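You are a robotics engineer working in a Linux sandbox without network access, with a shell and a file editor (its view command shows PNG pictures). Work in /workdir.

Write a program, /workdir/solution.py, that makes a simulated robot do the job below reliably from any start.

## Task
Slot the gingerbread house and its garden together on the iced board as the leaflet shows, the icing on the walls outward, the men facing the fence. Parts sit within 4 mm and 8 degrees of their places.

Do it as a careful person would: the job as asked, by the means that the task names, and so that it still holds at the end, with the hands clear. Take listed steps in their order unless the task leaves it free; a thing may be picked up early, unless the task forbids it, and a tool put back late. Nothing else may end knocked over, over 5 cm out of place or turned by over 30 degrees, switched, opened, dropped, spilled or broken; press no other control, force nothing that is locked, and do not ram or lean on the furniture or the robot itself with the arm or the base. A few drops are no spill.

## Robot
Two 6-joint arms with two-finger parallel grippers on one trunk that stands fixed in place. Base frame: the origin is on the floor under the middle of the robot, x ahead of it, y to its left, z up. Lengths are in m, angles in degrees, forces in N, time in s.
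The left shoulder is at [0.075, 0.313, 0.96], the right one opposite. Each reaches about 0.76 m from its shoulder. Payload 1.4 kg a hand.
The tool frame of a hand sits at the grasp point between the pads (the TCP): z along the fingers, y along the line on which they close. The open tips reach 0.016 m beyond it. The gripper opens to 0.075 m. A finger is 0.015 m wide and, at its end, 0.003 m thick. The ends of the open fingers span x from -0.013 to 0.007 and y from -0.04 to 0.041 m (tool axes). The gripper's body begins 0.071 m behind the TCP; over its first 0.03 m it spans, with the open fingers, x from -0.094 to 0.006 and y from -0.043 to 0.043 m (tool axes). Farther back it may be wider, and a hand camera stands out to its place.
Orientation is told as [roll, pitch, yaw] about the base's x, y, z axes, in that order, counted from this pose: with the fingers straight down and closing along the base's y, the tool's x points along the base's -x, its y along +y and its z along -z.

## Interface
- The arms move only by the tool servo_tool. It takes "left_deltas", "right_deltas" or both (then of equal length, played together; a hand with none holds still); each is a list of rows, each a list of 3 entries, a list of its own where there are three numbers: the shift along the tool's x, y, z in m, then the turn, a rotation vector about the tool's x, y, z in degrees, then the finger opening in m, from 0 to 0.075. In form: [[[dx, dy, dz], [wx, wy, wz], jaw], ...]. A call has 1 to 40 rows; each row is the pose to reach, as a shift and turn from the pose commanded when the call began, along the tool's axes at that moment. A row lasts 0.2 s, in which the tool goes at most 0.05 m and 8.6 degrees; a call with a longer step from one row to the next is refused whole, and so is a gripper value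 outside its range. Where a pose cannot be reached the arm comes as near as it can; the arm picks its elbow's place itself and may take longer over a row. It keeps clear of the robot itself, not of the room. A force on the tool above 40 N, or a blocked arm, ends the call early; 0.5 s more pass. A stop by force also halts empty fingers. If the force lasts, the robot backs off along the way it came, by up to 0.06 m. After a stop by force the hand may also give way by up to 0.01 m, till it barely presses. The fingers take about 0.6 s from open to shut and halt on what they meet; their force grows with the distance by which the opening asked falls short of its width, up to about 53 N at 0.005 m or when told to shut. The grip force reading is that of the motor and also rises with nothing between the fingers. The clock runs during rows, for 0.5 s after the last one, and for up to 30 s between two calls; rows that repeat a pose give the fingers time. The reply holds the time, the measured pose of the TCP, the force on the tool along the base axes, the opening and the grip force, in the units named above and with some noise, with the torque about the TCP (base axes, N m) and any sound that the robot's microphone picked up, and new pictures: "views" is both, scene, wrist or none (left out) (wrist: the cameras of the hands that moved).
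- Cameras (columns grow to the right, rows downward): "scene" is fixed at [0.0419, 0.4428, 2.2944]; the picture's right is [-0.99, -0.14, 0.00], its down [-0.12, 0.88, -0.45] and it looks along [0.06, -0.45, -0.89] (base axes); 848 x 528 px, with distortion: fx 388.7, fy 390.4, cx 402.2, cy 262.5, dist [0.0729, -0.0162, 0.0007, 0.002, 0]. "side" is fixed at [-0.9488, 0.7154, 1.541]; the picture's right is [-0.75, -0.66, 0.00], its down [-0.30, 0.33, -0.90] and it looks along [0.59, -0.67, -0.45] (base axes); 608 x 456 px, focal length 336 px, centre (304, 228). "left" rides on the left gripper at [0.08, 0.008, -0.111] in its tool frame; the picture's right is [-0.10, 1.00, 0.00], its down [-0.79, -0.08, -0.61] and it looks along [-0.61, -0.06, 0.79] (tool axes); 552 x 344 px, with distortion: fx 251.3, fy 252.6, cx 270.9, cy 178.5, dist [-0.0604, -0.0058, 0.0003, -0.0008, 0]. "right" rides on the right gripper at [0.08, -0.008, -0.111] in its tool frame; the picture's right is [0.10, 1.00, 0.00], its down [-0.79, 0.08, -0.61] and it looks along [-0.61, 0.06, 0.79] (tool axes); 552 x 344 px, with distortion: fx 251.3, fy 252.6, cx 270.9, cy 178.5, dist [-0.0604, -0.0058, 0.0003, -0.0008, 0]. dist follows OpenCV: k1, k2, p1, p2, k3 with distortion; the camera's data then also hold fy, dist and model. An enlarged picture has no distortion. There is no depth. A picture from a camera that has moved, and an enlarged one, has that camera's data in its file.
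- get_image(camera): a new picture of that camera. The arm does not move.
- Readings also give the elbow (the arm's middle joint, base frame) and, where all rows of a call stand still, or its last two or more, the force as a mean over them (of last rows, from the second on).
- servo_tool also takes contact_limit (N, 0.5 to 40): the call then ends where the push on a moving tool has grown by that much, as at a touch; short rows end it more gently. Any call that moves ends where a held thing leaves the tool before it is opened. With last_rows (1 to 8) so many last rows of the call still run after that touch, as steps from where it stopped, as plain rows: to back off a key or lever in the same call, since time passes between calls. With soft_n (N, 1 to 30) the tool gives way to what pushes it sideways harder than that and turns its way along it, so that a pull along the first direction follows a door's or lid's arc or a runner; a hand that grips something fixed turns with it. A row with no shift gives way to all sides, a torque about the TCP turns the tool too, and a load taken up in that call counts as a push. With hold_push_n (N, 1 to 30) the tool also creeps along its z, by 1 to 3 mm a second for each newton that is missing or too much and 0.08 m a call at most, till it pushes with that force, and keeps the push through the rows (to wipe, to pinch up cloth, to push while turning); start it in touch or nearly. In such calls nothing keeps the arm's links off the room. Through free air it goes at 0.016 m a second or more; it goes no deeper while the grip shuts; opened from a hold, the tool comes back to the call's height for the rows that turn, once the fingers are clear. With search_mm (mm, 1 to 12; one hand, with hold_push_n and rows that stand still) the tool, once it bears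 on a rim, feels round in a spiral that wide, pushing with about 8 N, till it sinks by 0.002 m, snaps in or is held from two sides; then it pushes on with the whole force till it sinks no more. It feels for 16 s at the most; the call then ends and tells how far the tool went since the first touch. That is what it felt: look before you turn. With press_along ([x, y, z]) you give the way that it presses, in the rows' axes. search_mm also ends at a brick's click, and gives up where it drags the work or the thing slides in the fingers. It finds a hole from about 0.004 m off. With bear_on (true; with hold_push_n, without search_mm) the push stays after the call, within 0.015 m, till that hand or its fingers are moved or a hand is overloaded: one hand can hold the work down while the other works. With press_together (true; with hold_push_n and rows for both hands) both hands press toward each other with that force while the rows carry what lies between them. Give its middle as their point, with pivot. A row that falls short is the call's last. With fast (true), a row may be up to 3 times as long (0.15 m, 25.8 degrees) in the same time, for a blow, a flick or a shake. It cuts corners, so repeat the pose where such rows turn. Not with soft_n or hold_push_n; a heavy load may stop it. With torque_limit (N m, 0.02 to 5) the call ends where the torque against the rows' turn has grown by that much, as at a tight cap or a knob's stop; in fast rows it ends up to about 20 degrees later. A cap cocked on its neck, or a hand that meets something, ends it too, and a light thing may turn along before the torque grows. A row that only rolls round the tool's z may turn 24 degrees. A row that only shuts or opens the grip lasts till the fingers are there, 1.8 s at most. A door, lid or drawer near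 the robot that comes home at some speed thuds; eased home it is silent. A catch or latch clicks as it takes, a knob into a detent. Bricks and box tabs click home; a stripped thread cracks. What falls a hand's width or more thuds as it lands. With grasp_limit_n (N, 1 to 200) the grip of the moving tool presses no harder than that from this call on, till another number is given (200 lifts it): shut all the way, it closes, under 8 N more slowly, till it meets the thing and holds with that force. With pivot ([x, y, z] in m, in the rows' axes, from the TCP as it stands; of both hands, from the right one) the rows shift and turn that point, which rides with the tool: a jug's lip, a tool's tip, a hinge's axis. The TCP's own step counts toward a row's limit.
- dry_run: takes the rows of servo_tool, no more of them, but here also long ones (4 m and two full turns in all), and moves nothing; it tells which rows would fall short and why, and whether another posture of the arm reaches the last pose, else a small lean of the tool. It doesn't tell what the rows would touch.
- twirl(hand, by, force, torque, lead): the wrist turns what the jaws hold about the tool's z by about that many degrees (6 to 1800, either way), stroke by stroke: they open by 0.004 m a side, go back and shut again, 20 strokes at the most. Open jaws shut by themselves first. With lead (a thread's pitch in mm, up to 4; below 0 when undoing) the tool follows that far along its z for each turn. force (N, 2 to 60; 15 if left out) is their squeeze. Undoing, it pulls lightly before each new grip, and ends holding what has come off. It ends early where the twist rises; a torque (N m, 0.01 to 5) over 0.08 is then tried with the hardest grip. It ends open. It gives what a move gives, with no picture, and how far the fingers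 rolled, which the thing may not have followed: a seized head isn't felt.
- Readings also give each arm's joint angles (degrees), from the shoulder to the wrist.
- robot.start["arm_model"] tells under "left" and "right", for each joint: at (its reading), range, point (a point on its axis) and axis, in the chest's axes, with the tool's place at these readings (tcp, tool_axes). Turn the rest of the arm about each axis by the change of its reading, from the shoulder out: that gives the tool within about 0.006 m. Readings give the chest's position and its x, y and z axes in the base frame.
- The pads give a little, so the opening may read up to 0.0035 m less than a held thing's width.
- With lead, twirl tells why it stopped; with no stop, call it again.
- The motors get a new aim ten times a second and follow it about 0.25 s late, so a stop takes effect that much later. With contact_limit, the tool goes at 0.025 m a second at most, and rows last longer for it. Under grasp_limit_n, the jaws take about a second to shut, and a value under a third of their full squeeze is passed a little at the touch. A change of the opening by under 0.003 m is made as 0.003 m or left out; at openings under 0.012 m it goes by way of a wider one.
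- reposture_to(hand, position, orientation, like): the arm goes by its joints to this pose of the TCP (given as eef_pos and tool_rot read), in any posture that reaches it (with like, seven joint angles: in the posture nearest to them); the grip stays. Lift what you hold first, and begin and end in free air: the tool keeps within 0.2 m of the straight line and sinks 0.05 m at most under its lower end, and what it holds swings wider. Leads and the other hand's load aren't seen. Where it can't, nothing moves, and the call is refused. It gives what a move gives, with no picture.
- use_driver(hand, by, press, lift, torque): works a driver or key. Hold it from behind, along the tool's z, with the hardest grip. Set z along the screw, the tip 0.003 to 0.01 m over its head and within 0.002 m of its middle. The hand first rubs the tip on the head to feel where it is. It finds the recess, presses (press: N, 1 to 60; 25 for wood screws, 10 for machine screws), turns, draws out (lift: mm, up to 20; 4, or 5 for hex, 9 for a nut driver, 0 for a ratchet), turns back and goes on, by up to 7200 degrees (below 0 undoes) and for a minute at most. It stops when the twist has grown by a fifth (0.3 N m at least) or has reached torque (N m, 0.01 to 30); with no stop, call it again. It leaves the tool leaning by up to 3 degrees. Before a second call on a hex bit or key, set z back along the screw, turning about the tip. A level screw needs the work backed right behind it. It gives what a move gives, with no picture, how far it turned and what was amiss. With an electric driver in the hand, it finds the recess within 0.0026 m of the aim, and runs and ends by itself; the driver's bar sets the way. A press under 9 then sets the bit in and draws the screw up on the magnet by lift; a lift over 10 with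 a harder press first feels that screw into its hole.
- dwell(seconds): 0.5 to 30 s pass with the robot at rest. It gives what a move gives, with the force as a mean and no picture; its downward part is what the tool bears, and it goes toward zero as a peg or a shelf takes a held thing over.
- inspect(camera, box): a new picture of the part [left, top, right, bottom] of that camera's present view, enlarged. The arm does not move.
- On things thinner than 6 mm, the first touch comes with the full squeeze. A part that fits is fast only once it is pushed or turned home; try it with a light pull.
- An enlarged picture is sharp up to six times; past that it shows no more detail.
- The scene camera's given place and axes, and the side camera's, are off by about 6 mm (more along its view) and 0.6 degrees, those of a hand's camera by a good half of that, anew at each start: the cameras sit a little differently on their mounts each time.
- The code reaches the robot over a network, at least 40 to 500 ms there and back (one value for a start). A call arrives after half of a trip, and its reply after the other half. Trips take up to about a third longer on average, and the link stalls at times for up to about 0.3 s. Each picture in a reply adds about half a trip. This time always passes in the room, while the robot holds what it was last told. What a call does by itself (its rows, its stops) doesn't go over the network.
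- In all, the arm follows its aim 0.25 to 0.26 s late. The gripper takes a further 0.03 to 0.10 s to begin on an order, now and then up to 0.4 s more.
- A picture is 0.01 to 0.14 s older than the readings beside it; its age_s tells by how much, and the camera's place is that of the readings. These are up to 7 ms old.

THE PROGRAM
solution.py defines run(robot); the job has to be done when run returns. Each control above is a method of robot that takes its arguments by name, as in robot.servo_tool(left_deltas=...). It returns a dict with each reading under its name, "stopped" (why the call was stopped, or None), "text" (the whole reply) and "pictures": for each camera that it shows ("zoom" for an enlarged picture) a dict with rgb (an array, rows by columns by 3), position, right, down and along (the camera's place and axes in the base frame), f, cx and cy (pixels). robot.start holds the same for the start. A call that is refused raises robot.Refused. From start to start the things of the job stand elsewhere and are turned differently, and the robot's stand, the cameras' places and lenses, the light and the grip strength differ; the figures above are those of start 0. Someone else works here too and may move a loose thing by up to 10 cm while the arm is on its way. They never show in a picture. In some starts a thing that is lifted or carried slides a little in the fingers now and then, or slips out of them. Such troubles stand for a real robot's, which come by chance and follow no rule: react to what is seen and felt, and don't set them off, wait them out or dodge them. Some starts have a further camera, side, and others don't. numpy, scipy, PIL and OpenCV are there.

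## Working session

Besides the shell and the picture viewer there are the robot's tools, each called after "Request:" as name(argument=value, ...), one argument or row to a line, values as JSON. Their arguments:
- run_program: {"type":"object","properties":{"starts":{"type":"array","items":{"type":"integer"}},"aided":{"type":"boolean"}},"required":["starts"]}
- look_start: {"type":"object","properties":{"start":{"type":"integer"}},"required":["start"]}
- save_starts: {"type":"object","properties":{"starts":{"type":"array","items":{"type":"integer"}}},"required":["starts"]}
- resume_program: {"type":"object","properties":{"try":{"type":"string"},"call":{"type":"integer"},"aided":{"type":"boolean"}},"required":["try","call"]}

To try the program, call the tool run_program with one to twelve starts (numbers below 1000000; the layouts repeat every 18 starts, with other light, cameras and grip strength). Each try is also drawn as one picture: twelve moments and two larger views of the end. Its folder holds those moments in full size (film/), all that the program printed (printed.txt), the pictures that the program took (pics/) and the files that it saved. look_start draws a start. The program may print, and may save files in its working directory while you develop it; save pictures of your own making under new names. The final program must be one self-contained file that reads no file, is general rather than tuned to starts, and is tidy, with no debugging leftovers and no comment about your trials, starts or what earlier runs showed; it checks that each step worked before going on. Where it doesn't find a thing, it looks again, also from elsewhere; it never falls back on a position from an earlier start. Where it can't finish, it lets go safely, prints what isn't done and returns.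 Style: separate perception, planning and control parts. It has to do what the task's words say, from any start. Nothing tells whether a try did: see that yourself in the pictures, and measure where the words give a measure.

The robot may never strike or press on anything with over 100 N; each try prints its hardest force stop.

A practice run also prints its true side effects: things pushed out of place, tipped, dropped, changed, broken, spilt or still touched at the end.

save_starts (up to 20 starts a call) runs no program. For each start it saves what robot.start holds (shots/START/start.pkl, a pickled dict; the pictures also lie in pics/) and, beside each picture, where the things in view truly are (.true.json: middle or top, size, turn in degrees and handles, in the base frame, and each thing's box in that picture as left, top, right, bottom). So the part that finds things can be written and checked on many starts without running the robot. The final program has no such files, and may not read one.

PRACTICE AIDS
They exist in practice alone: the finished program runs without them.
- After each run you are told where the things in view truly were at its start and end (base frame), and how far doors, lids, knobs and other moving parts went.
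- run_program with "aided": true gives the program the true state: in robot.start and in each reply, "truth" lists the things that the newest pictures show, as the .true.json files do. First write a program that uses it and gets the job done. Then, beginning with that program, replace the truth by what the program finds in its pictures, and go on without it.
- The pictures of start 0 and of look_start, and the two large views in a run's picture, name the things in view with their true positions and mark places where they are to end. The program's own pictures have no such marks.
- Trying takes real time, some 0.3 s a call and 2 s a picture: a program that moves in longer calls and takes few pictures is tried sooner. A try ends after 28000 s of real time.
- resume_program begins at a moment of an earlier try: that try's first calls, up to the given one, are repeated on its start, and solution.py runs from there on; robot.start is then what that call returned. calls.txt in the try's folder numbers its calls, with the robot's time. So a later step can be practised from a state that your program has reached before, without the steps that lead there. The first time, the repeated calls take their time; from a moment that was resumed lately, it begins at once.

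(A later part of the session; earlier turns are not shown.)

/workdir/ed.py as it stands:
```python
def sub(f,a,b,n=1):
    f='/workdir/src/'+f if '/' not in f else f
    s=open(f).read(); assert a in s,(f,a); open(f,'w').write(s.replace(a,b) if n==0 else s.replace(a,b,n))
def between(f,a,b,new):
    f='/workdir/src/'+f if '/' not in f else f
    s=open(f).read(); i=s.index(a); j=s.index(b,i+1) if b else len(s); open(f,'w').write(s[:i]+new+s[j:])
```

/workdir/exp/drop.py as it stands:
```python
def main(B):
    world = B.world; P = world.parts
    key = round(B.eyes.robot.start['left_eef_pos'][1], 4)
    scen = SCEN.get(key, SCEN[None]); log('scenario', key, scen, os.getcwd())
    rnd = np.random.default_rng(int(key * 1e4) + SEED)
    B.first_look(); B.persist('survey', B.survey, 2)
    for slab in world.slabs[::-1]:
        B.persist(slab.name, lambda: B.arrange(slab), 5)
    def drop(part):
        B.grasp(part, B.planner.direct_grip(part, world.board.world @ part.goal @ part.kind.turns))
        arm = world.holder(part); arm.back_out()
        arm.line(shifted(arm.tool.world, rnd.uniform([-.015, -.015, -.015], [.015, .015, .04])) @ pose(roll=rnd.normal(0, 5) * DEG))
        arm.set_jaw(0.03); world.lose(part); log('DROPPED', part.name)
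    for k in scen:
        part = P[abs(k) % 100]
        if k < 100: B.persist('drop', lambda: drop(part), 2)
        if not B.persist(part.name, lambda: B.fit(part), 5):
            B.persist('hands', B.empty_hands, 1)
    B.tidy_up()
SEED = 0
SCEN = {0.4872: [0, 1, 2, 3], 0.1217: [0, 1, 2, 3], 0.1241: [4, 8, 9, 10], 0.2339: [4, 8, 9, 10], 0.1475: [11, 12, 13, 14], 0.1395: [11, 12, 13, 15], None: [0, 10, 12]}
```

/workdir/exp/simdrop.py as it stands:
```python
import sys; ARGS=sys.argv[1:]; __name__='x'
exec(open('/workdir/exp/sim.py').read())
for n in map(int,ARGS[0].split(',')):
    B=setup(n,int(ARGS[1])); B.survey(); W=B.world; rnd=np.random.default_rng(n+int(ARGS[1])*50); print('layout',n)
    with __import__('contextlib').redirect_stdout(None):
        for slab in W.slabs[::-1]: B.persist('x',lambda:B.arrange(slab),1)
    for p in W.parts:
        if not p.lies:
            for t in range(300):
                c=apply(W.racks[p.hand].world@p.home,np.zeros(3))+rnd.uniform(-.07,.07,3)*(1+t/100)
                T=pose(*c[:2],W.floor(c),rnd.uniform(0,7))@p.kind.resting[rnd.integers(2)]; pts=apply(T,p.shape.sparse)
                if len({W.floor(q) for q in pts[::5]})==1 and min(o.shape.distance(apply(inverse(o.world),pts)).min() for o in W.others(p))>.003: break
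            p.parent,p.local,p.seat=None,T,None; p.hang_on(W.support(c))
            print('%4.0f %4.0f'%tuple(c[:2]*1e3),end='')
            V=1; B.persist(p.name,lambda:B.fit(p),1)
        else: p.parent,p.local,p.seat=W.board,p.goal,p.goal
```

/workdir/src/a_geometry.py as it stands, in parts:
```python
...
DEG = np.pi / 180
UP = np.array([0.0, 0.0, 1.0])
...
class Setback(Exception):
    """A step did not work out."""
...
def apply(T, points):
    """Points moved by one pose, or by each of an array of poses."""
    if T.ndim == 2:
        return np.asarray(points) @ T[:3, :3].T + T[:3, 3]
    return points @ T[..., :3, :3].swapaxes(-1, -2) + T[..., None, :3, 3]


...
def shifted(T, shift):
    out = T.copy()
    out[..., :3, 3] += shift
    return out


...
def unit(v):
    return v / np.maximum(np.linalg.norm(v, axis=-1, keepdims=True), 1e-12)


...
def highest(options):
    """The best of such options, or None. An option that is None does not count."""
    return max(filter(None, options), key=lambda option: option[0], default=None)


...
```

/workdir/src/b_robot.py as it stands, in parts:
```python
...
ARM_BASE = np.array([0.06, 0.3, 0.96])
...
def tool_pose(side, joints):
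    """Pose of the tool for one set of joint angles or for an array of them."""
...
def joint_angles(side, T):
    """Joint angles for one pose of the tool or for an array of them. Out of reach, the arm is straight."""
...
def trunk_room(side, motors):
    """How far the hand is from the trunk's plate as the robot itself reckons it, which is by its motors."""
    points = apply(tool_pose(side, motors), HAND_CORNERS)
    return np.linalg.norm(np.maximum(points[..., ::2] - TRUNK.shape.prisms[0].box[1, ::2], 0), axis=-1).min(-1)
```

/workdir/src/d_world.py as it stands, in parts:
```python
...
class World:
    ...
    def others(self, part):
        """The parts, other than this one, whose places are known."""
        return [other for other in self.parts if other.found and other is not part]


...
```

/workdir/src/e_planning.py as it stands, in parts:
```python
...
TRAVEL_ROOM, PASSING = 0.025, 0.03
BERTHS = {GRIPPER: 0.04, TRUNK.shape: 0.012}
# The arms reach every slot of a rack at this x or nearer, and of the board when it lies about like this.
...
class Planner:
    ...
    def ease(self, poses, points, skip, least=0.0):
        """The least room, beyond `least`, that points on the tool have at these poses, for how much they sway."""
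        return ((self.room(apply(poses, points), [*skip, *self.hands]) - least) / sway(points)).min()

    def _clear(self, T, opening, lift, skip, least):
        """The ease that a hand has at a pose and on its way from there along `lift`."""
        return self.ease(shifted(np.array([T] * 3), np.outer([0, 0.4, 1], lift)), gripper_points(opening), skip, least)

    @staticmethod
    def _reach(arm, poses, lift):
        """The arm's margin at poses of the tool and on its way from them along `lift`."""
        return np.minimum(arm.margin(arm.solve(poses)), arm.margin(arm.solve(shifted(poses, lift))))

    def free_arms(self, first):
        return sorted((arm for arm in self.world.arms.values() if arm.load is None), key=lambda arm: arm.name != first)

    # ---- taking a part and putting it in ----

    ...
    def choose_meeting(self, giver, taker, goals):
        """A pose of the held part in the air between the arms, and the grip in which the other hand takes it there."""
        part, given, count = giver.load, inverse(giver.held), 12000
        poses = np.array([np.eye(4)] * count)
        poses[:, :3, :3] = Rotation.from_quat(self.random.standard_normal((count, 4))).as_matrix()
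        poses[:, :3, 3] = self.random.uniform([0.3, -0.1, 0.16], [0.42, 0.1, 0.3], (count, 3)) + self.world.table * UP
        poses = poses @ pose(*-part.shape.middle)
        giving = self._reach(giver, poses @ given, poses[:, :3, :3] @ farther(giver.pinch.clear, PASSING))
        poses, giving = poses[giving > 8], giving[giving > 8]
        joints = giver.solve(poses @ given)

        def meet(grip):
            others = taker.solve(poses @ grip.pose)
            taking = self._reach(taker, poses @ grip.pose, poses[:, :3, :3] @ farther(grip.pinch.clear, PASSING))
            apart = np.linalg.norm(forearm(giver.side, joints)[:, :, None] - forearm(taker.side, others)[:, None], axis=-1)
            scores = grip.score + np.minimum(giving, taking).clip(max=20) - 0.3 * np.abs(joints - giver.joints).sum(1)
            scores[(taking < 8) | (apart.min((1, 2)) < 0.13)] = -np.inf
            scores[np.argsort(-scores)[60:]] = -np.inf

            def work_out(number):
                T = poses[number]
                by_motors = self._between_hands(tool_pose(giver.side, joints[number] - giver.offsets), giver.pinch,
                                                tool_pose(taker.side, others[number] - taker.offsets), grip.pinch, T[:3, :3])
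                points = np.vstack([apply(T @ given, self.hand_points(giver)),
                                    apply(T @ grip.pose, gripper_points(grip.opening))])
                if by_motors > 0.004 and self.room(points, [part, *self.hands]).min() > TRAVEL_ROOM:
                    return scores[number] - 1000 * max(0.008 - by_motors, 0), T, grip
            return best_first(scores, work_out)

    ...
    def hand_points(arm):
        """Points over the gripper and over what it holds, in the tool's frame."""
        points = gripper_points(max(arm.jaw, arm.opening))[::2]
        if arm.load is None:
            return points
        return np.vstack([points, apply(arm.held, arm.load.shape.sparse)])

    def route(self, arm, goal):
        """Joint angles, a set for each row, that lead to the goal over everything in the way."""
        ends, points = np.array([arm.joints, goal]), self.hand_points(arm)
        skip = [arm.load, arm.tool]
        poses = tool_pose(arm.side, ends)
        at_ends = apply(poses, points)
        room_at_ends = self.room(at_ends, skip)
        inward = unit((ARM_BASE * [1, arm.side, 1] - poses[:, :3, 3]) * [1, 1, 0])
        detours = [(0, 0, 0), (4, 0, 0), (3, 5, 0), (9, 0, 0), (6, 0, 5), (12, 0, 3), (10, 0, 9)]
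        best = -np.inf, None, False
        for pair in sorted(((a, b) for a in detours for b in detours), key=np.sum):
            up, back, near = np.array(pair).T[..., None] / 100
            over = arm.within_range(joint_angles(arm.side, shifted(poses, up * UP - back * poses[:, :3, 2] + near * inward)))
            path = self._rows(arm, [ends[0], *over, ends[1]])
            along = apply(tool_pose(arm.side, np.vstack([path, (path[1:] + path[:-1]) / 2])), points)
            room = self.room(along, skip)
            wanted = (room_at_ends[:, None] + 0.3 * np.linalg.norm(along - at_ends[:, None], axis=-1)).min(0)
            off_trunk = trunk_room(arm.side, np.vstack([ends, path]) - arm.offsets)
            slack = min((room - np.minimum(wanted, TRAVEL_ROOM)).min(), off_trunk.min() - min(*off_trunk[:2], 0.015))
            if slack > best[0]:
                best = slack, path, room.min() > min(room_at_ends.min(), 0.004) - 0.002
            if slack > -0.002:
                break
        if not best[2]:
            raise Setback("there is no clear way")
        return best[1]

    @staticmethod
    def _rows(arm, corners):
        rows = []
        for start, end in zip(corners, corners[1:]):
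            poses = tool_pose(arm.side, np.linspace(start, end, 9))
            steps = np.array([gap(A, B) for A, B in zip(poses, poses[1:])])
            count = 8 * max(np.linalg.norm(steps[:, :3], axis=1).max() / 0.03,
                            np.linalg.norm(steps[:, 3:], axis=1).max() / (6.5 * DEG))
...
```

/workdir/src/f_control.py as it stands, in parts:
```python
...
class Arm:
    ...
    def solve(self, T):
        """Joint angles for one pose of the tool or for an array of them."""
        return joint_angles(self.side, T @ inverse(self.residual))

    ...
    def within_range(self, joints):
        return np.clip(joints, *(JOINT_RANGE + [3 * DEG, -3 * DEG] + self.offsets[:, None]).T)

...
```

```bash
cd /workdir && export OMP_NUM_THREADS=1 OPENBLAS_NUM_THREADS=1; python - <<'EOF'
from ed import *
E='e_planning.py'
sub(E,'''            scores = grip.score + np.minimum(giving, taking).clip(max=20) - 0.3 * np.abs(joints - giver.joints).sum(1)
''','''            travel = np.abs(joints - giver.joints).sum(1) + np.abs(others - taker.joints).sum(1)
            scores = grip.score + np.minimum(giving, taking).clip(max=16) - 1.5 * travel
''')
sub(E,"        poses, giving = poses[giving > 8], giving[giving > 8]\n","        usable = (giving > 8) & (np.abs(giver.solve(poses @ given)[:, 0]) < MEETING_TURN)\n        poses, giving = poses[usable], giving[usable]\n")
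sub(E,"scores[(taking < 8) | (apart","scores[(taking < 8) | (np.abs(others[:, 0]) > MEETING_TURN) | (apart")
sub(E,"BERTHS = ","MEETING_TURN = 60 * DEG\nBERTHS = ")
between(E,"    def route(self","    @staticmethod\n    def _rows",'''    def route(self, arm, goal):
        """Joint angles, a set for each row, that lead to the goal over everything in the way."""
        ends, points = np.array([arm.joints, goal]), self.hand_points(arm)
        skip = [arm.load, arm.tool]
        poses = tool_pose(arm.side, ends)
        at_ends = apply(poses, points)
        room_at_ends = self.room(at_ends, skip)
        inward = unit((ARM_BASE * [1, arm.side, 1] - poses[:, :3, 3]) * [1, 1, 0])

        def by_way_of(shifts):
            over = arm.within_range(joint_angles(arm.side, shifted(poses, shifts)))
            path = self._rows(arm, [ends[0], *over, ends[1]])
            along = apply(tool_pose(arm.side, np.vstack([path, (path[1:] + path[:-1]) / 2])), points)
            room = self.room(along, skip)
            wanted = (room_at_ends[:, None] + 0.3 * np.linalg.norm(along - at_ends[:, None], axis=-1)).min(0)
            off_trunk = trunk_room(arm.side, np.vstack([ends, path]) - arm.offsets)
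            slack = min((room - np.minimum(wanted, TRAVEL_ROOM)).min(), off_trunk.min() - min(*off_trunk[:2], 0.015))
            return (slack, path) if room.min() > min(room_at_ends.min(), 0.004) - 0.002 else None

        detours, best = [(0, 0, 0), (4, 0, 0), (3, 5, 0), (9, 0, 0), (6, 0, 5), (12, 0, 3), (10, 0, 9)], None
        for pair in sorted(itertools.product(detours, detours), key=np.sum):
            up, back, home = np.array(pair).T[..., None] / 100
            best = highest([best, by_way_of(up * UP - back * poses[:, :3, 2] + home * inward)])
            if best and best[0] > -0.002:
                break
        for _ in range(0 if best else 100):
            best = highest([best, by_way_of(self.random.normal(0.04 * UP, 0.06, (2, 3)))])
            if best and best[0] > -0.005:
                break
        if best is None:
            raise Setback("there is no clear way")
        return best[1]

''')
EOF
(python exp/simdrop.py 4 2 > /tmp/sd2.txt 2>&1 &); python exp/simdrop.py 0 1 > /tmp/sd1.txt 2>&1; sleep 20; cat /tmp/sd1.txt /tmp/sd2.txt | sed 's/slants.*rel [0-9]*//; s/face [0-9]* vis [0-9]*//' | cut -c1-200
```

```text
layout 0
 599  399  door gable     score 7 lean 15 open 16 h ['l:edge1', '>r:std m17/26 e8 0s'] room -16 marg 5 miss 0   3s
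 620 -361  window gable   score 5 lean 20 open 16 h ['r:edge1', '>l:foot m44/37 e21 0s', '>r:std m18/37 einf 0s'] room 9 marg 11 miss 0   6s
 458  365  left wall      score 9 lean 0 open 68 h ['l:edge0', '>r:std m30/40 e17 0s'] room 10 marg 6 miss 0   5s
 454 -290  right wall     score 12 lean 0 open 68 h ['r:edge0', '>l:std m27/38 e17 0s'] room 10 marg 9 miss 0   12s
 407  293door: no hand holds it the right way
  door          FAILED score 2 lean 30 open 41 h ['l:edge0', '>r:foot m38/27 e11 1s', '>l:edge0 m39/18 e15 1s', '>r:foot m37/45 e15 0s', '>l:std m19/17 e16 0s'] room 6 marg 11 miss 0  8s
 572  316  short tree     score -1 lean 10 open 65 h ['l:edge1', '>r:foot m20/10 e10 1s', '>l:std m38/27 e15 0s'] room -13 marg 3 miss 0   11s
 469 -285  tall tree      score 14 lean 5 open 72 h ['r:edge1', '>l:std m24/47 e27 0s'] room -1 marg 3 miss 0   3s
 459  293  left man       score 9 lean 30 open 65 h ['l:edge1', '>r:std m19/14 e14 0s'] room 9 marg 3 miss 0   7s
 454 -274  right man      score 6 lean 15 open 65 h ['r:edge0', '>l:foot m19/31 e14 0s', '>r:std m32/24 e32 0s'] room 8 marg 12 miss 0   6s
 388  319  left fence     score 10 lean 5 open 62 h ['l:edge0', '>r:std m17/27 e7 0s'] room -4 marg 13 miss 0   6s
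 327 -292  right fence    score 8 lean 0 open 62 h ['r:edge0', '>l:foot m24/39 e10 0s', '>r:std m38/18 e8 0s'] room -1 marg 16 miss 0   6s
 367  308  left post      score 13 lean 15 open 28 h ['l:edge0', '>r:std m18/34 e15 1s'] room 14 marg 18 miss 0   7s
 356 -216  right post     score 14 lean 15 open 28 h ['r:edge1', '>l:std m22/47 e15 0s'] room 17 marg 4 miss 0   6s
layout 4
 602  405  door gable     score 5 lean 20 open 16 h ['l:edge0', '>r:std m17/19 e10 0s'] room -24 marg 5 miss 0   4s
 585 -276  window gable   score 11 lean 15 open 16 h ['r:edge1', '>l:std m44/30 e16 0s'] room 13 marg 6 miss 0   2s
 452  359  left wall      score 11 lean 0 open 68 h ['l:edge1', '>r:std m30/14 e17 0s'] room 10 marg 2 miss 0   4s
 499 -457  right wall     score 10 lean 10 open 16 h ['r:edge2', '>l:std m45/39 e14 0s'] room 6 marg 3 miss 0   6s
 347  361  door           score 5 lean 10 open 41 h ['l:edge1', '>r:foot m41/47 e14 0s', '>l:std m21/25 e15 0s'] room 3 marg 8 miss 0   7s
 463  327  short tree     score 2 lean 30 open 72 h ['l:edge1', '>r:foot m32/39 e17 0s', '>l:std m17/26 e14 0s'] room 3 marg 6 miss 0   8s
 450 -258  tall tree      score 13 lean 5 open 65 h ['r:edge0', '>l:std m35/29 e14 0s'] room 5 marg 9 miss 0   2s
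 388  288  left man       score 13 lean 15 open 65 h ['l:edge1', '>r:std m26/13 e14 0s'] room 7 marg 4 miss 0   5s
 358 -259  right man      score 6 lean 15 open 65 h ['r:edge1', '>l:foot m38/27 e15 0s', '>r:std m21/23 e32 0s'] room 8 marg 6 miss 0   6s
 348  327  left fence     score 7 lean 5 open 62 h ['l:edge1', '>r:edge0 m25/23 e18 0s', '>l:std m21/15 e15 0s'] room 3 marg 6 miss 0   10s
 317 -330  right fence    score 8 lean 0 open 62 h ['r:edge0', '>l:foot m22/28 e10 0s', '>r:std m46/23 e8 0s'] room -2 marg 17 miss 0   8s
 442  309  left post      score 9 lean 30 open 28 h ['l:edge1', '>r:std m47/23 e10 1s'] room 13 marg 13 miss 0   5s
 358 -247  right post     score 1 lean 15 open 28 h ['r:edge0', '>l:std m42/20 e7 0s'] room 16 marg 5 miss 0   3s
```

```bash
cd /workdir && sed -i 's/inverse(giver.held), 12000/inverse(giver.held), 30000/' src/e_planning.py && sed -i 's/        for _ in range(4):\n            if not part.found/XX/' src/g_job.py && ./exp.sh exp/drop.py && python /tmp/t.py 2>&1 | tail -2; rm -rf src_mid; cp -r src src_029
```

```text
AttributeError: 'R' object has no attribute 'servo_tool'
t 0 calls 2 real 2 cpu 5 fitted: 0000000000000000
```

Request:
run_program(
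  starts=[0,3,1,4,9,12],
)

```text
start 0: the program ran to its end; ended at 999 s after 545 calls; force stops 0; side effects: house wall r broken; picture: runs/029_start0/film.png
truly, at the start (base frame, m): iced cake board middle [0.447, 0.038, 0.752], turned -87.0 degrees; door gable middle [0.564, 0.375, 0.807], turned -90.0 degrees; window gable middle [0.561, -0.329, 0.807], turned -94.0 degrees; gingerbread wall middle [0.504, 0.375, 0.781], turned -90.0 degrees; gingerbread wall middle [0.501, -0.325, 0.781], turned -94.0 degrees; gingerbread door middle [0.449, 0.305, 0.774], turned -90.0 degrees; short tree biscuit middle [0.564, 0.26, 0.779], turned -90.0 degrees; tall tree biscuit middle [0.569, -0.214, 0.788], turned -94.0 degrees; gingerbread man middle [0.504, 0.26, 0.784], turned -90.0 degrees; gingerbread man middle [0.509, -0.21, 0.784], turned -94.0 degrees; gingerbread fence middle [0.449, 0.39, 0.768], turned -90.0 degrees; gingerbread fence middle [0.445, -0.336, 0.768], turned -94.0 degrees; short peppermint stick middle [0.449, 0.24, 0.775], turned -90.0 degrees; short peppermint stick middle [0.455, -0.186, 0.775], turned -94.0 degrees; gingerbread roof middle [0.374, 0.375, 0.769], turned -90.0 degrees; gingerbread roof middle [0.322, -0.351, 0.769], turned 27.0 degrees
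truly, at the end (base frame, m): iced cake board middle [0.373, 0.0, 0.752], turned -76.0 degrees; door gable middle [0.378, 0.001, 0.814], turned -76.0 degrees; window gable middle [0.447, 0.018, 0.815], turned 103.0 degrees; gingerbread wall middle [0.404, 0.048, 0.8], turned -166.0 degrees; gingerbread wall middle [0.423, -0.029, 0.8], turned 13.0 degrees; gingerbread door middle [0.449, 0.306, 0.774], turned -89.0 degrees; short tree biscuit middle [0.564, 0.262, 0.779], turned -89.0 degrees; tall tree biscuit middle [0.571, -0.239, 0.788], turned -93.0 degrees; gingerbread man middle [0.504, 0.262, 0.784], turned -89.0 degrees; gingerbread man middle [0.511, -0.236, 0.784], turned -93.0 degrees; gingerbread fence middle [0.448, 0.391, 0.768], turned -90.0 degrees; gingerbread fence middle [0.449, -0.364, 0.768], turned -94.0 degrees; short peppermint stick middle [0.449, 0.241, 0.775], turned -89.0 degrees; short peppermint stick middle [0.457, -0.213, 0.775], turned -93.0 degrees; gingerbread roof middle [0.373, 0.375, 0.769], turned -90.0 degrees; gingerbread roof middle [0.327, -0.38, 0.769], turned 28.0 degrees
t 998 calls 410 real 1376 cpu 99 fitted: 1111000000000000

start 3: the program ran to its end; ended at 915 s after 475 calls; force stops 0; side effects: house ridge on the floor; picture: runs/029_start3/film.png
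truly, at the start (base frame, m): iced cake board middle [0.433, -0.01, 0.752], turned -93.0 degrees; door gable middle [0.514, 0.325, 0.807], turned -90.0 degrees; window gable middle [0.51, -0.367, 0.807], turned -88.0 degrees; gingerbread wall middle [0.454, 0.325, 0.781], turned -90.0 degrees; gingerbread wall middle [0.45, -0.368, 0.781], turned -88.0 degrees; gingerbread door middle [0.399, 0.255, 0.774], turned -90.0 degrees; short tree biscuit middle [0.514, 0.21, 0.779], turned -90.0 degrees; tall tree biscuit middle [0.507, -0.252, 0.788], turned -88.0 degrees; gingerbread man middle [0.454, 0.21, 0.784], turned -90.0 degrees; gingerbread man middle [0.447, -0.253, 0.784], turned -88.0 degrees; gingerbread fence middle [0.399, 0.34, 0.768], turned -90.0 degrees; gingerbread fence middle [0.395, -0.385, 0.768], turned -88.0 degrees; short peppermint stick middle [0.399, 0.19, 0.775], turned -90.0 degrees; short peppermint stick middle [0.391, -0.235, 0.775], turned -88.0 degrees; gingerbread roof middle [0.321, 0.281, 0.769], turned -168.0 degrees; gingerbread roof middle [0.32, -0.372, 0.769], turned -88.0 degrees
truly, at the end (base frame, m): iced cake board middle [0.359, -0.033, 0.752], turned -73.0 degrees; door gable middle [0.364, -0.031, 0.814], turned -74.0 degrees; window gable middle [0.517, -0.366, 0.807], turned -88.0 degrees; gingerbread wall middle [0.387, 0.018, 0.8], turned -163.0 degrees; gingerbread wall middle [0.41, -0.059, 0.8], turned 16.0 degrees; gingerbread door middle [0.4, 0.255, 0.774], turned -90.0 degrees; short tree biscuit middle [0.515, 0.21, 0.779], turned -90.0 degrees; tall tree biscuit middle [0.507, -0.252, 0.788], turned -88.0 degrees; gingerbread man middle [0.455, 0.21, 0.784], turned -90.0 degrees; gingerbread man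 middle [0.447, -0.253, 0.784], turned -88.0 degrees; gingerbread fence middle [0.4, 0.34, 0.768], turned -90.0 degrees; gingerbread fence middle [0.395, -0.385, 0.768], turned -88.0 degrees; short peppermint stick middle [0.399, 0.19, 0.775], turned -90.0 degrees; short peppermint stick middle [0.391, -0.235, 0.775], turned -88.0 degrees; gingerbread roof middle [0.322, 0.281, 0.769], turned -168.0 degrees; gingerbread roof middle [0.32, -0.372, 0.769], turned -88.0 degrees
drop: the fingers shut to 0 mm instead of 7
drop: the fingers shut to 0 mm instead of 7
window gable: the fingers shut to 0 mm instead of 7
window gable: the fingers shut to 0 mm instead of 7
window gable: the fingers shut to 0 mm instead of 7
window gable: the fingers shut to 0 mm instead of 7
window gable: it has been moved
right wall: it is not where it was
right wall: it is not where it was
right wall: the fingers have met something
right wall: the fingers shut to 0 mm instead of 12
window gable: no grip reaches it
t 915 calls 320 real 1200 cpu 259 fitted: 1011000000000000

start 1: the program ran to its end; ended at 722 s after 347 calls; force stops 0; side effects: none; picture: runs/029_start1/film.png
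truly, at the start (base frame, m): iced cake board middle [0.384, -0.027, 0.752], turned -88.0 degrees; door gable middle [0.514, 0.325, 0.807], turned -90.0 degrees; window gable middle [0.512, -0.389, 0.807], turned -89.0 degrees; gingerbread wall middle [0.454, 0.325, 0.781], turned -90.0 degrees; gingerbread wall middle [0.452, -0.389, 0.781], turned -89.0 degrees; gingerbread door middle [0.399, 0.255, 0.774], turned -90.0 degrees; short tree biscuit middle [0.514, 0.21, 0.779], turned -90.0 degrees; tall tree biscuit middle [0.511, -0.274, 0.788], turned -89.0 degrees; gingerbread man middle [0.454, 0.21, 0.784], turned -90.0 degrees; gingerbread man middle [0.451, -0.274, 0.784], turned -89.0 degrees; gingerbread fence middle [0.399, 0.34, 0.768], turned -90.0 degrees; gingerbread fence middle [0.398, -0.405, 0.768], turned -89.0 degrees; short peppermint stick middle [0.399, 0.19, 0.775], turned -90.0 degrees; short peppermint stick middle [0.396, -0.255, 0.775], turned -89.0 degrees; gingerbread roof middle [0.324, 0.325, 0.769], turned -90.0 degrees; gingerbread roof middle [0.323, -0.391, 0.769], turned -89.0 degrees
truly, at the end (base frame, m): iced cake board middle [0.364, -0.043, 0.752], turned -71.0 degrees; door gable middle [0.503, 0.328, 0.807], turned -90.0 degrees; window gable middle [0.512, -0.389, 0.807], turned -89.0 degrees; gingerbread wall middle [0.453, 0.328, 0.781], turned -90.0 degrees; gingerbread wall middle [0.453, -0.389, 0.781], turned -89.0 degrees; gingerbread door middle [0.354, -0.066, 0.781], turned -161.0 degrees; short tree biscuit middle [0.564, 0.276, 0.743], turned 13.0 degrees; tall tree biscuit middle [0.469, -0.266, 0.794], turned -90.0 degrees; gingerbread man middle [0.3, 0.009, 0.791], turned -72.0 degrees; gingerbread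 man middle [0.447, -0.274, 0.784], turned -89.0 degrees; gingerbread fence middle [0.394, 0.342, 0.768], turned -89.0 degrees; gingerbread fence middle [0.398, -0.405, 0.768], turned -89.0 degrees; short peppermint stick middle [0.395, 0.193, 0.775], turned -90.0 degrees; short peppermint stick middle [0.396, -0.255, 0.775], turned -89.0 degrees; gingerbread roof middle [0.32, 0.327, 0.769], turned -90.0 degrees; gingerbread roof middle [0.323, -0.391, 0.769], turned -89.0 degrees
door: it does not go in
short tree: the fingers have met something
short tree: no grip reaches it
short tree: no grip reaches it
short tree: no grip reaches it
short tree: no grip reaches it
tall tree: no grip reaches it
tall tree: no grip reaches it
tall tree: no grip reaches it
tall tree: no grip reaches it
tall tree: no grip reaches it
short tree: no grip reaches it
short tree: no grip reaches it
short tree: no grip reaches it
t 722 calls 248 real 972 cpu 123 fitted: 0000100000100000

start 4: the program ran to its end; ended at 818 s after 362 calls; force stops 0; side effects: none; picture: runs/029_start4/film.png
truly, at the start (base frame, m): iced cake board middle [0.428, 0.06, 0.752], turned 180.0 degrees; door gable middle [0.514, 0.375, 0.807], turned -90.0 degrees; window gable middle [0.474, -0.327, 0.807], turned -92.0 degrees; gingerbread wall middle [0.454, 0.375, 0.781], turned -90.0 degrees; gingerbread wall middle [0.414, -0.324, 0.781], turned -92.0 degrees; gingerbread door middle [0.399, 0.305, 0.774], turned -90.0 degrees; short tree biscuit middle [0.514, 0.26, 0.779], turned -90.0 degrees; tall tree biscuit middle [0.479, -0.212, 0.788], turned -92.0 degrees; gingerbread man middle [0.454, 0.26, 0.784], turned -90.0 degrees; gingerbread man middle [0.42, -0.209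, 0.784], turned -92.0 degrees; gingerbread fence middle [0.399, 0.39, 0.768], turned -90.0 degrees; gingerbread fence middle [0.359, -0.337, 0.768], turned -92.0 degrees; short peppermint stick middle [0.399, 0.24, 0.775], turned -90.0 degrees; short peppermint stick middle [0.365, -0.187, 0.775], turned -92.0 degrees; gingerbread roof middle [0.315, 0.446, 0.769], turned 33.0 degrees; gingerbread roof middle [0.27, -0.34, 0.769], turned 34.0 degrees
truly, at the end (base frame, m): iced cake board middle [0.362, 0.018, 0.752], turned -76.0 degrees; door gable middle [0.514, 0.375, 0.807], turned -90.0 degrees; window gable middle [0.477, -0.331, 0.807], turned -93.0 degrees; gingerbread wall middle [0.454, 0.375, 0.781], turned -90.0 degrees; gingerbread wall middle [0.417, -0.328, 0.781], turned -93.0 degrees; gingerbread door middle [0.397, 0.324, 0.769], turned 44.0 degrees; short tree biscuit middle [0.368, 0.132, 0.786], turned -76.0 degrees; tall tree biscuit middle [0.45, -0.23, 0.782], turned -91.0 degrees; gingerbread man middle [0.412, 0.27, 0.76], turned -86.0 degrees; gingerbread man middle [0.418, -0.215, 0.784], turned -93.0 degrees; gingerbread fence middle [0.399, 0.392, 0.768], turned -90.0 degrees; gingerbread fence middle [0.361, -0.341, 0.768], turned -93.0 degrees; short peppermint stick middle [0.398, 0.239, 0.775], turned -88.0 degrees; short peppermint stick middle [0.368, -0.192, 0.775], turned -95.0 degrees; gingerbread roof middle [0.314, 0.446, 0.769], turned 33.0 degrees; gingerbread roof middle [0.272, -0.343, 0.769], turned 33.0 degrees
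door: it is not where it was
door: it is not where it was
door: it is not where it was
door: it is not where it was
door: it is nowhere to be seen
tall tree: no grip reaches it
tall tree: no grip reaches it
tall tree: no grip reaches it
tall tree: no grip reaches it
tall tree: no grip reaches it
left man: no grip reaches it
left man: no grip reaches it
left man: no grip reaches it
left man: no grip reaches it
left man: no grip reaches it
t 818 calls 201 real 1079 cpu 276 fitted: 0000000010000000

start 9: the program ran to its end; ended at 613 s after 310 calls; force stops 0; side effects: none; picture: runs/029_start9/film.png
truly, at the start (base frame, m): iced cake board middle [0.396, -0.035, 0.752], turned -172.0 degrees; door gable middle [0.514, 0.325, 0.807], turned -90.0 degrees; window gable middle [0.499, -0.366, 0.807], turned -89.0 degrees; gingerbread wall middle [0.454, 0.325, 0.781], turned -90.0 degrees; gingerbread wall middle [0.439, -0.367, 0.781], turned -89.0 degrees; gingerbread door middle [0.399, 0.255, 0.774], turned -90.0 degrees; short tree biscuit middle [0.514, 0.21, 0.779], turned -90.0 degrees; tall tree biscuit middle [0.496, -0.251, 0.788], turned -89.0 degrees; gingerbread man middle [0.454, 0.21, 0.784], turned -90.0 degrees; gingerbread man middle [0.436, -0.252, 0.784], turned -89.0 degrees; gingerbread fence middle [0.399, 0.34, 0.768], turned -90.0 degrees; gingerbread fence middle [0.384, -0.384, 0.768], turned -89.0 degrees; short peppermint stick middle [0.399, 0.19, 0.775], turned -90.0 degrees; short peppermint stick middle [0.38, -0.234, 0.775], turned -89.0 degrees; gingerbread roof middle [0.324, 0.325, 0.769], turned -90.0 degrees; gingerbread roof middle [0.31, -0.358, 0.769], turned -173.0 degrees
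truly, at the end (base frame, m): iced cake board middle [0.374, -0.029, 0.752], turned -73.0 degrees; door gable middle [0.514, 0.325, 0.807], turned -90.0 degrees; window gable middle [0.502, -0.371, 0.807], turned -89.0 degrees; gingerbread wall middle [0.454, 0.325, 0.781], turned -90.0 degrees; gingerbread wall middle [0.442, -0.373, 0.781], turned -89.0 degrees; gingerbread door middle [0.399, 0.255, 0.774], turned -90.0 degrees; short tree biscuit middle [0.514, 0.21, 0.779], turned -90.0 degrees; tall tree biscuit middle [0.499, -0.257, 0.788], turned -89.0 degrees; gingerbread man middle [0.458, 0.21, 0.784], turned -90.0 degrees; gingerbread man middle [0.395, -0.272, 0.76], turned -91.0 degrees; gingerbread fence middle [0.387, 0.341, 0.765], turned -90.0 degrees; gingerbread fence middle [0.313, -0.139, 0.775], turned -74.0 degrees; short peppermint stick middle [0.394, 0.224, 0.763], turned -39.0 degrees; short peppermint stick middle [0.38, -0.237, 0.775], turned -97.0 degrees; gingerbread roof middle [0.324, 0.325, 0.769], turned -90.0 degrees; gingerbread roof middle [0.311, -0.363, 0.769], turned -173.0 degrees
right man: no grip reaches it
right man: no grip reaches it
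right man: no grip reaches it
right man: no grip reaches it
right man: no grip reaches it
left fence: no grip reaches it
left fence: no grip reaches it
left fence: no grip reaches it
left fence: no grip reaches it
left fence: no grip reaches it
right fence: the fingers have met something
right fence: no hand holds it the right way
left post: no grip reaches it
left post: no grip reaches it
left post: no grip reaches it
left post: no grip reaches it
left post: no grip reaches it
t 613 calls 211 real 826 cpu 146 fitted: 0000000000000100

start 12: the program ran to its end; ended at 979 s after 341 calls; force stops 0; side effects: none; picture: runs/029_start12/film.png
truly, at the start (base frame, m): iced cake board middle [0.328, -0.015, 0.752], turned -178.0 degrees; door gable middle [0.464, 0.325, 0.807], turned -90.0 degrees; window gable middle [0.442, -0.391, 0.807], turned -104.0 degrees; gingerbread wall middle [0.404, 0.325, 0.781], turned -90.0 degrees; gingerbread wall middle [0.384, -0.377, 0.781], turned -104.0 degrees; gingerbread door middle [0.349, 0.255, 0.774], turned -90.0 degrees; short tree biscuit middle [0.464, 0.21, 0.779], turned -90.0 degrees; tall tree biscuit middle [0.47, -0.28, 0.788], turned -104.0 degrees; gingerbread man middle [0.404, 0.21, 0.784], turned -90.0 degrees; gingerbread man middle [0.412, -0.265, 0.784], turned -104.0 degrees; gingerbread fence middle [0.349, 0.34, 0.768], turned -90.0 degrees; gingerbread fence middle [0.327, -0.378, 0.768], turned -104.0 degrees; short peppermint stick middle [0.349, 0.19, 0.775], turned -90.0 degrees; short peppermint stick middle [0.363, -0.232, 0.775], turned -104.0 degrees; gingerbread roof middle [0.27, 0.382, 0.769], turned -162.0 degrees; gingerbread roof middle [0.225, -0.408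, 0.769], turned 172.0 degrees
truly, at the end (base frame, m): iced cake board middle [0.376, -0.021, 0.752], turned -70.0 degrees; door gable middle [0.463, 0.327, 0.807], turned -90.0 degrees; window gable middle [0.443, -0.397, 0.807], turned -104.0 degrees; gingerbread wall middle [0.403, 0.327, 0.781], turned -90.0 degrees; gingerbread wall middle [0.384, -0.382, 0.781], turned -104.0 degrees; gingerbread door middle [0.349, 0.257, 0.774], turned -90.0 degrees; short tree biscuit middle [0.463, 0.212, 0.779], turned -90.0 degrees; tall tree biscuit middle [0.475, -0.286, 0.788], turned -104.0 degrees; gingerbread man middle [0.403, 0.212, 0.784], turned -90.0 degrees; gingerbread man middle [0.438, -0.288, 0.76], turned 27.0 degrees; gingerbread fence middle [0.26, 0.031, 0.775], turned -70.0 degrees; gingerbread fence middle [0.298, -0.39, 0.763], turned -107.0 degrees; short peppermint stick middle [0.348, 0.192, 0.775], turned -90.0 degrees; short peppermint stick middle [0.364, -0.253, 0.787], turned -107.0 degrees; gingerbread roof middle [0.278, 0.384, 0.769], turned -162.0 degrees; gingerbread roof middle [0.225, -0.414, 0.769], turned 172.0 degrees
right man: no grip reaches it
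right man: no grip reaches it
right man: no grip reaches it
right man: no grip reaches it
right man: no grip reaches it
right fence: no grip reaches it
right fence: no grip reaches it
right fence: no grip reaches it
right fence: no grip reaches it
right fence: no grip reaches it
right post: it is not where it was
right post: it is nowhere to be seen
right post: it is nowhere to be seen
right post: it is nowhere to be seen
right post: it is nowhere to be seen
t 979 calls 202 real 1378 cpu 464 fitted: 0000000000001000
```

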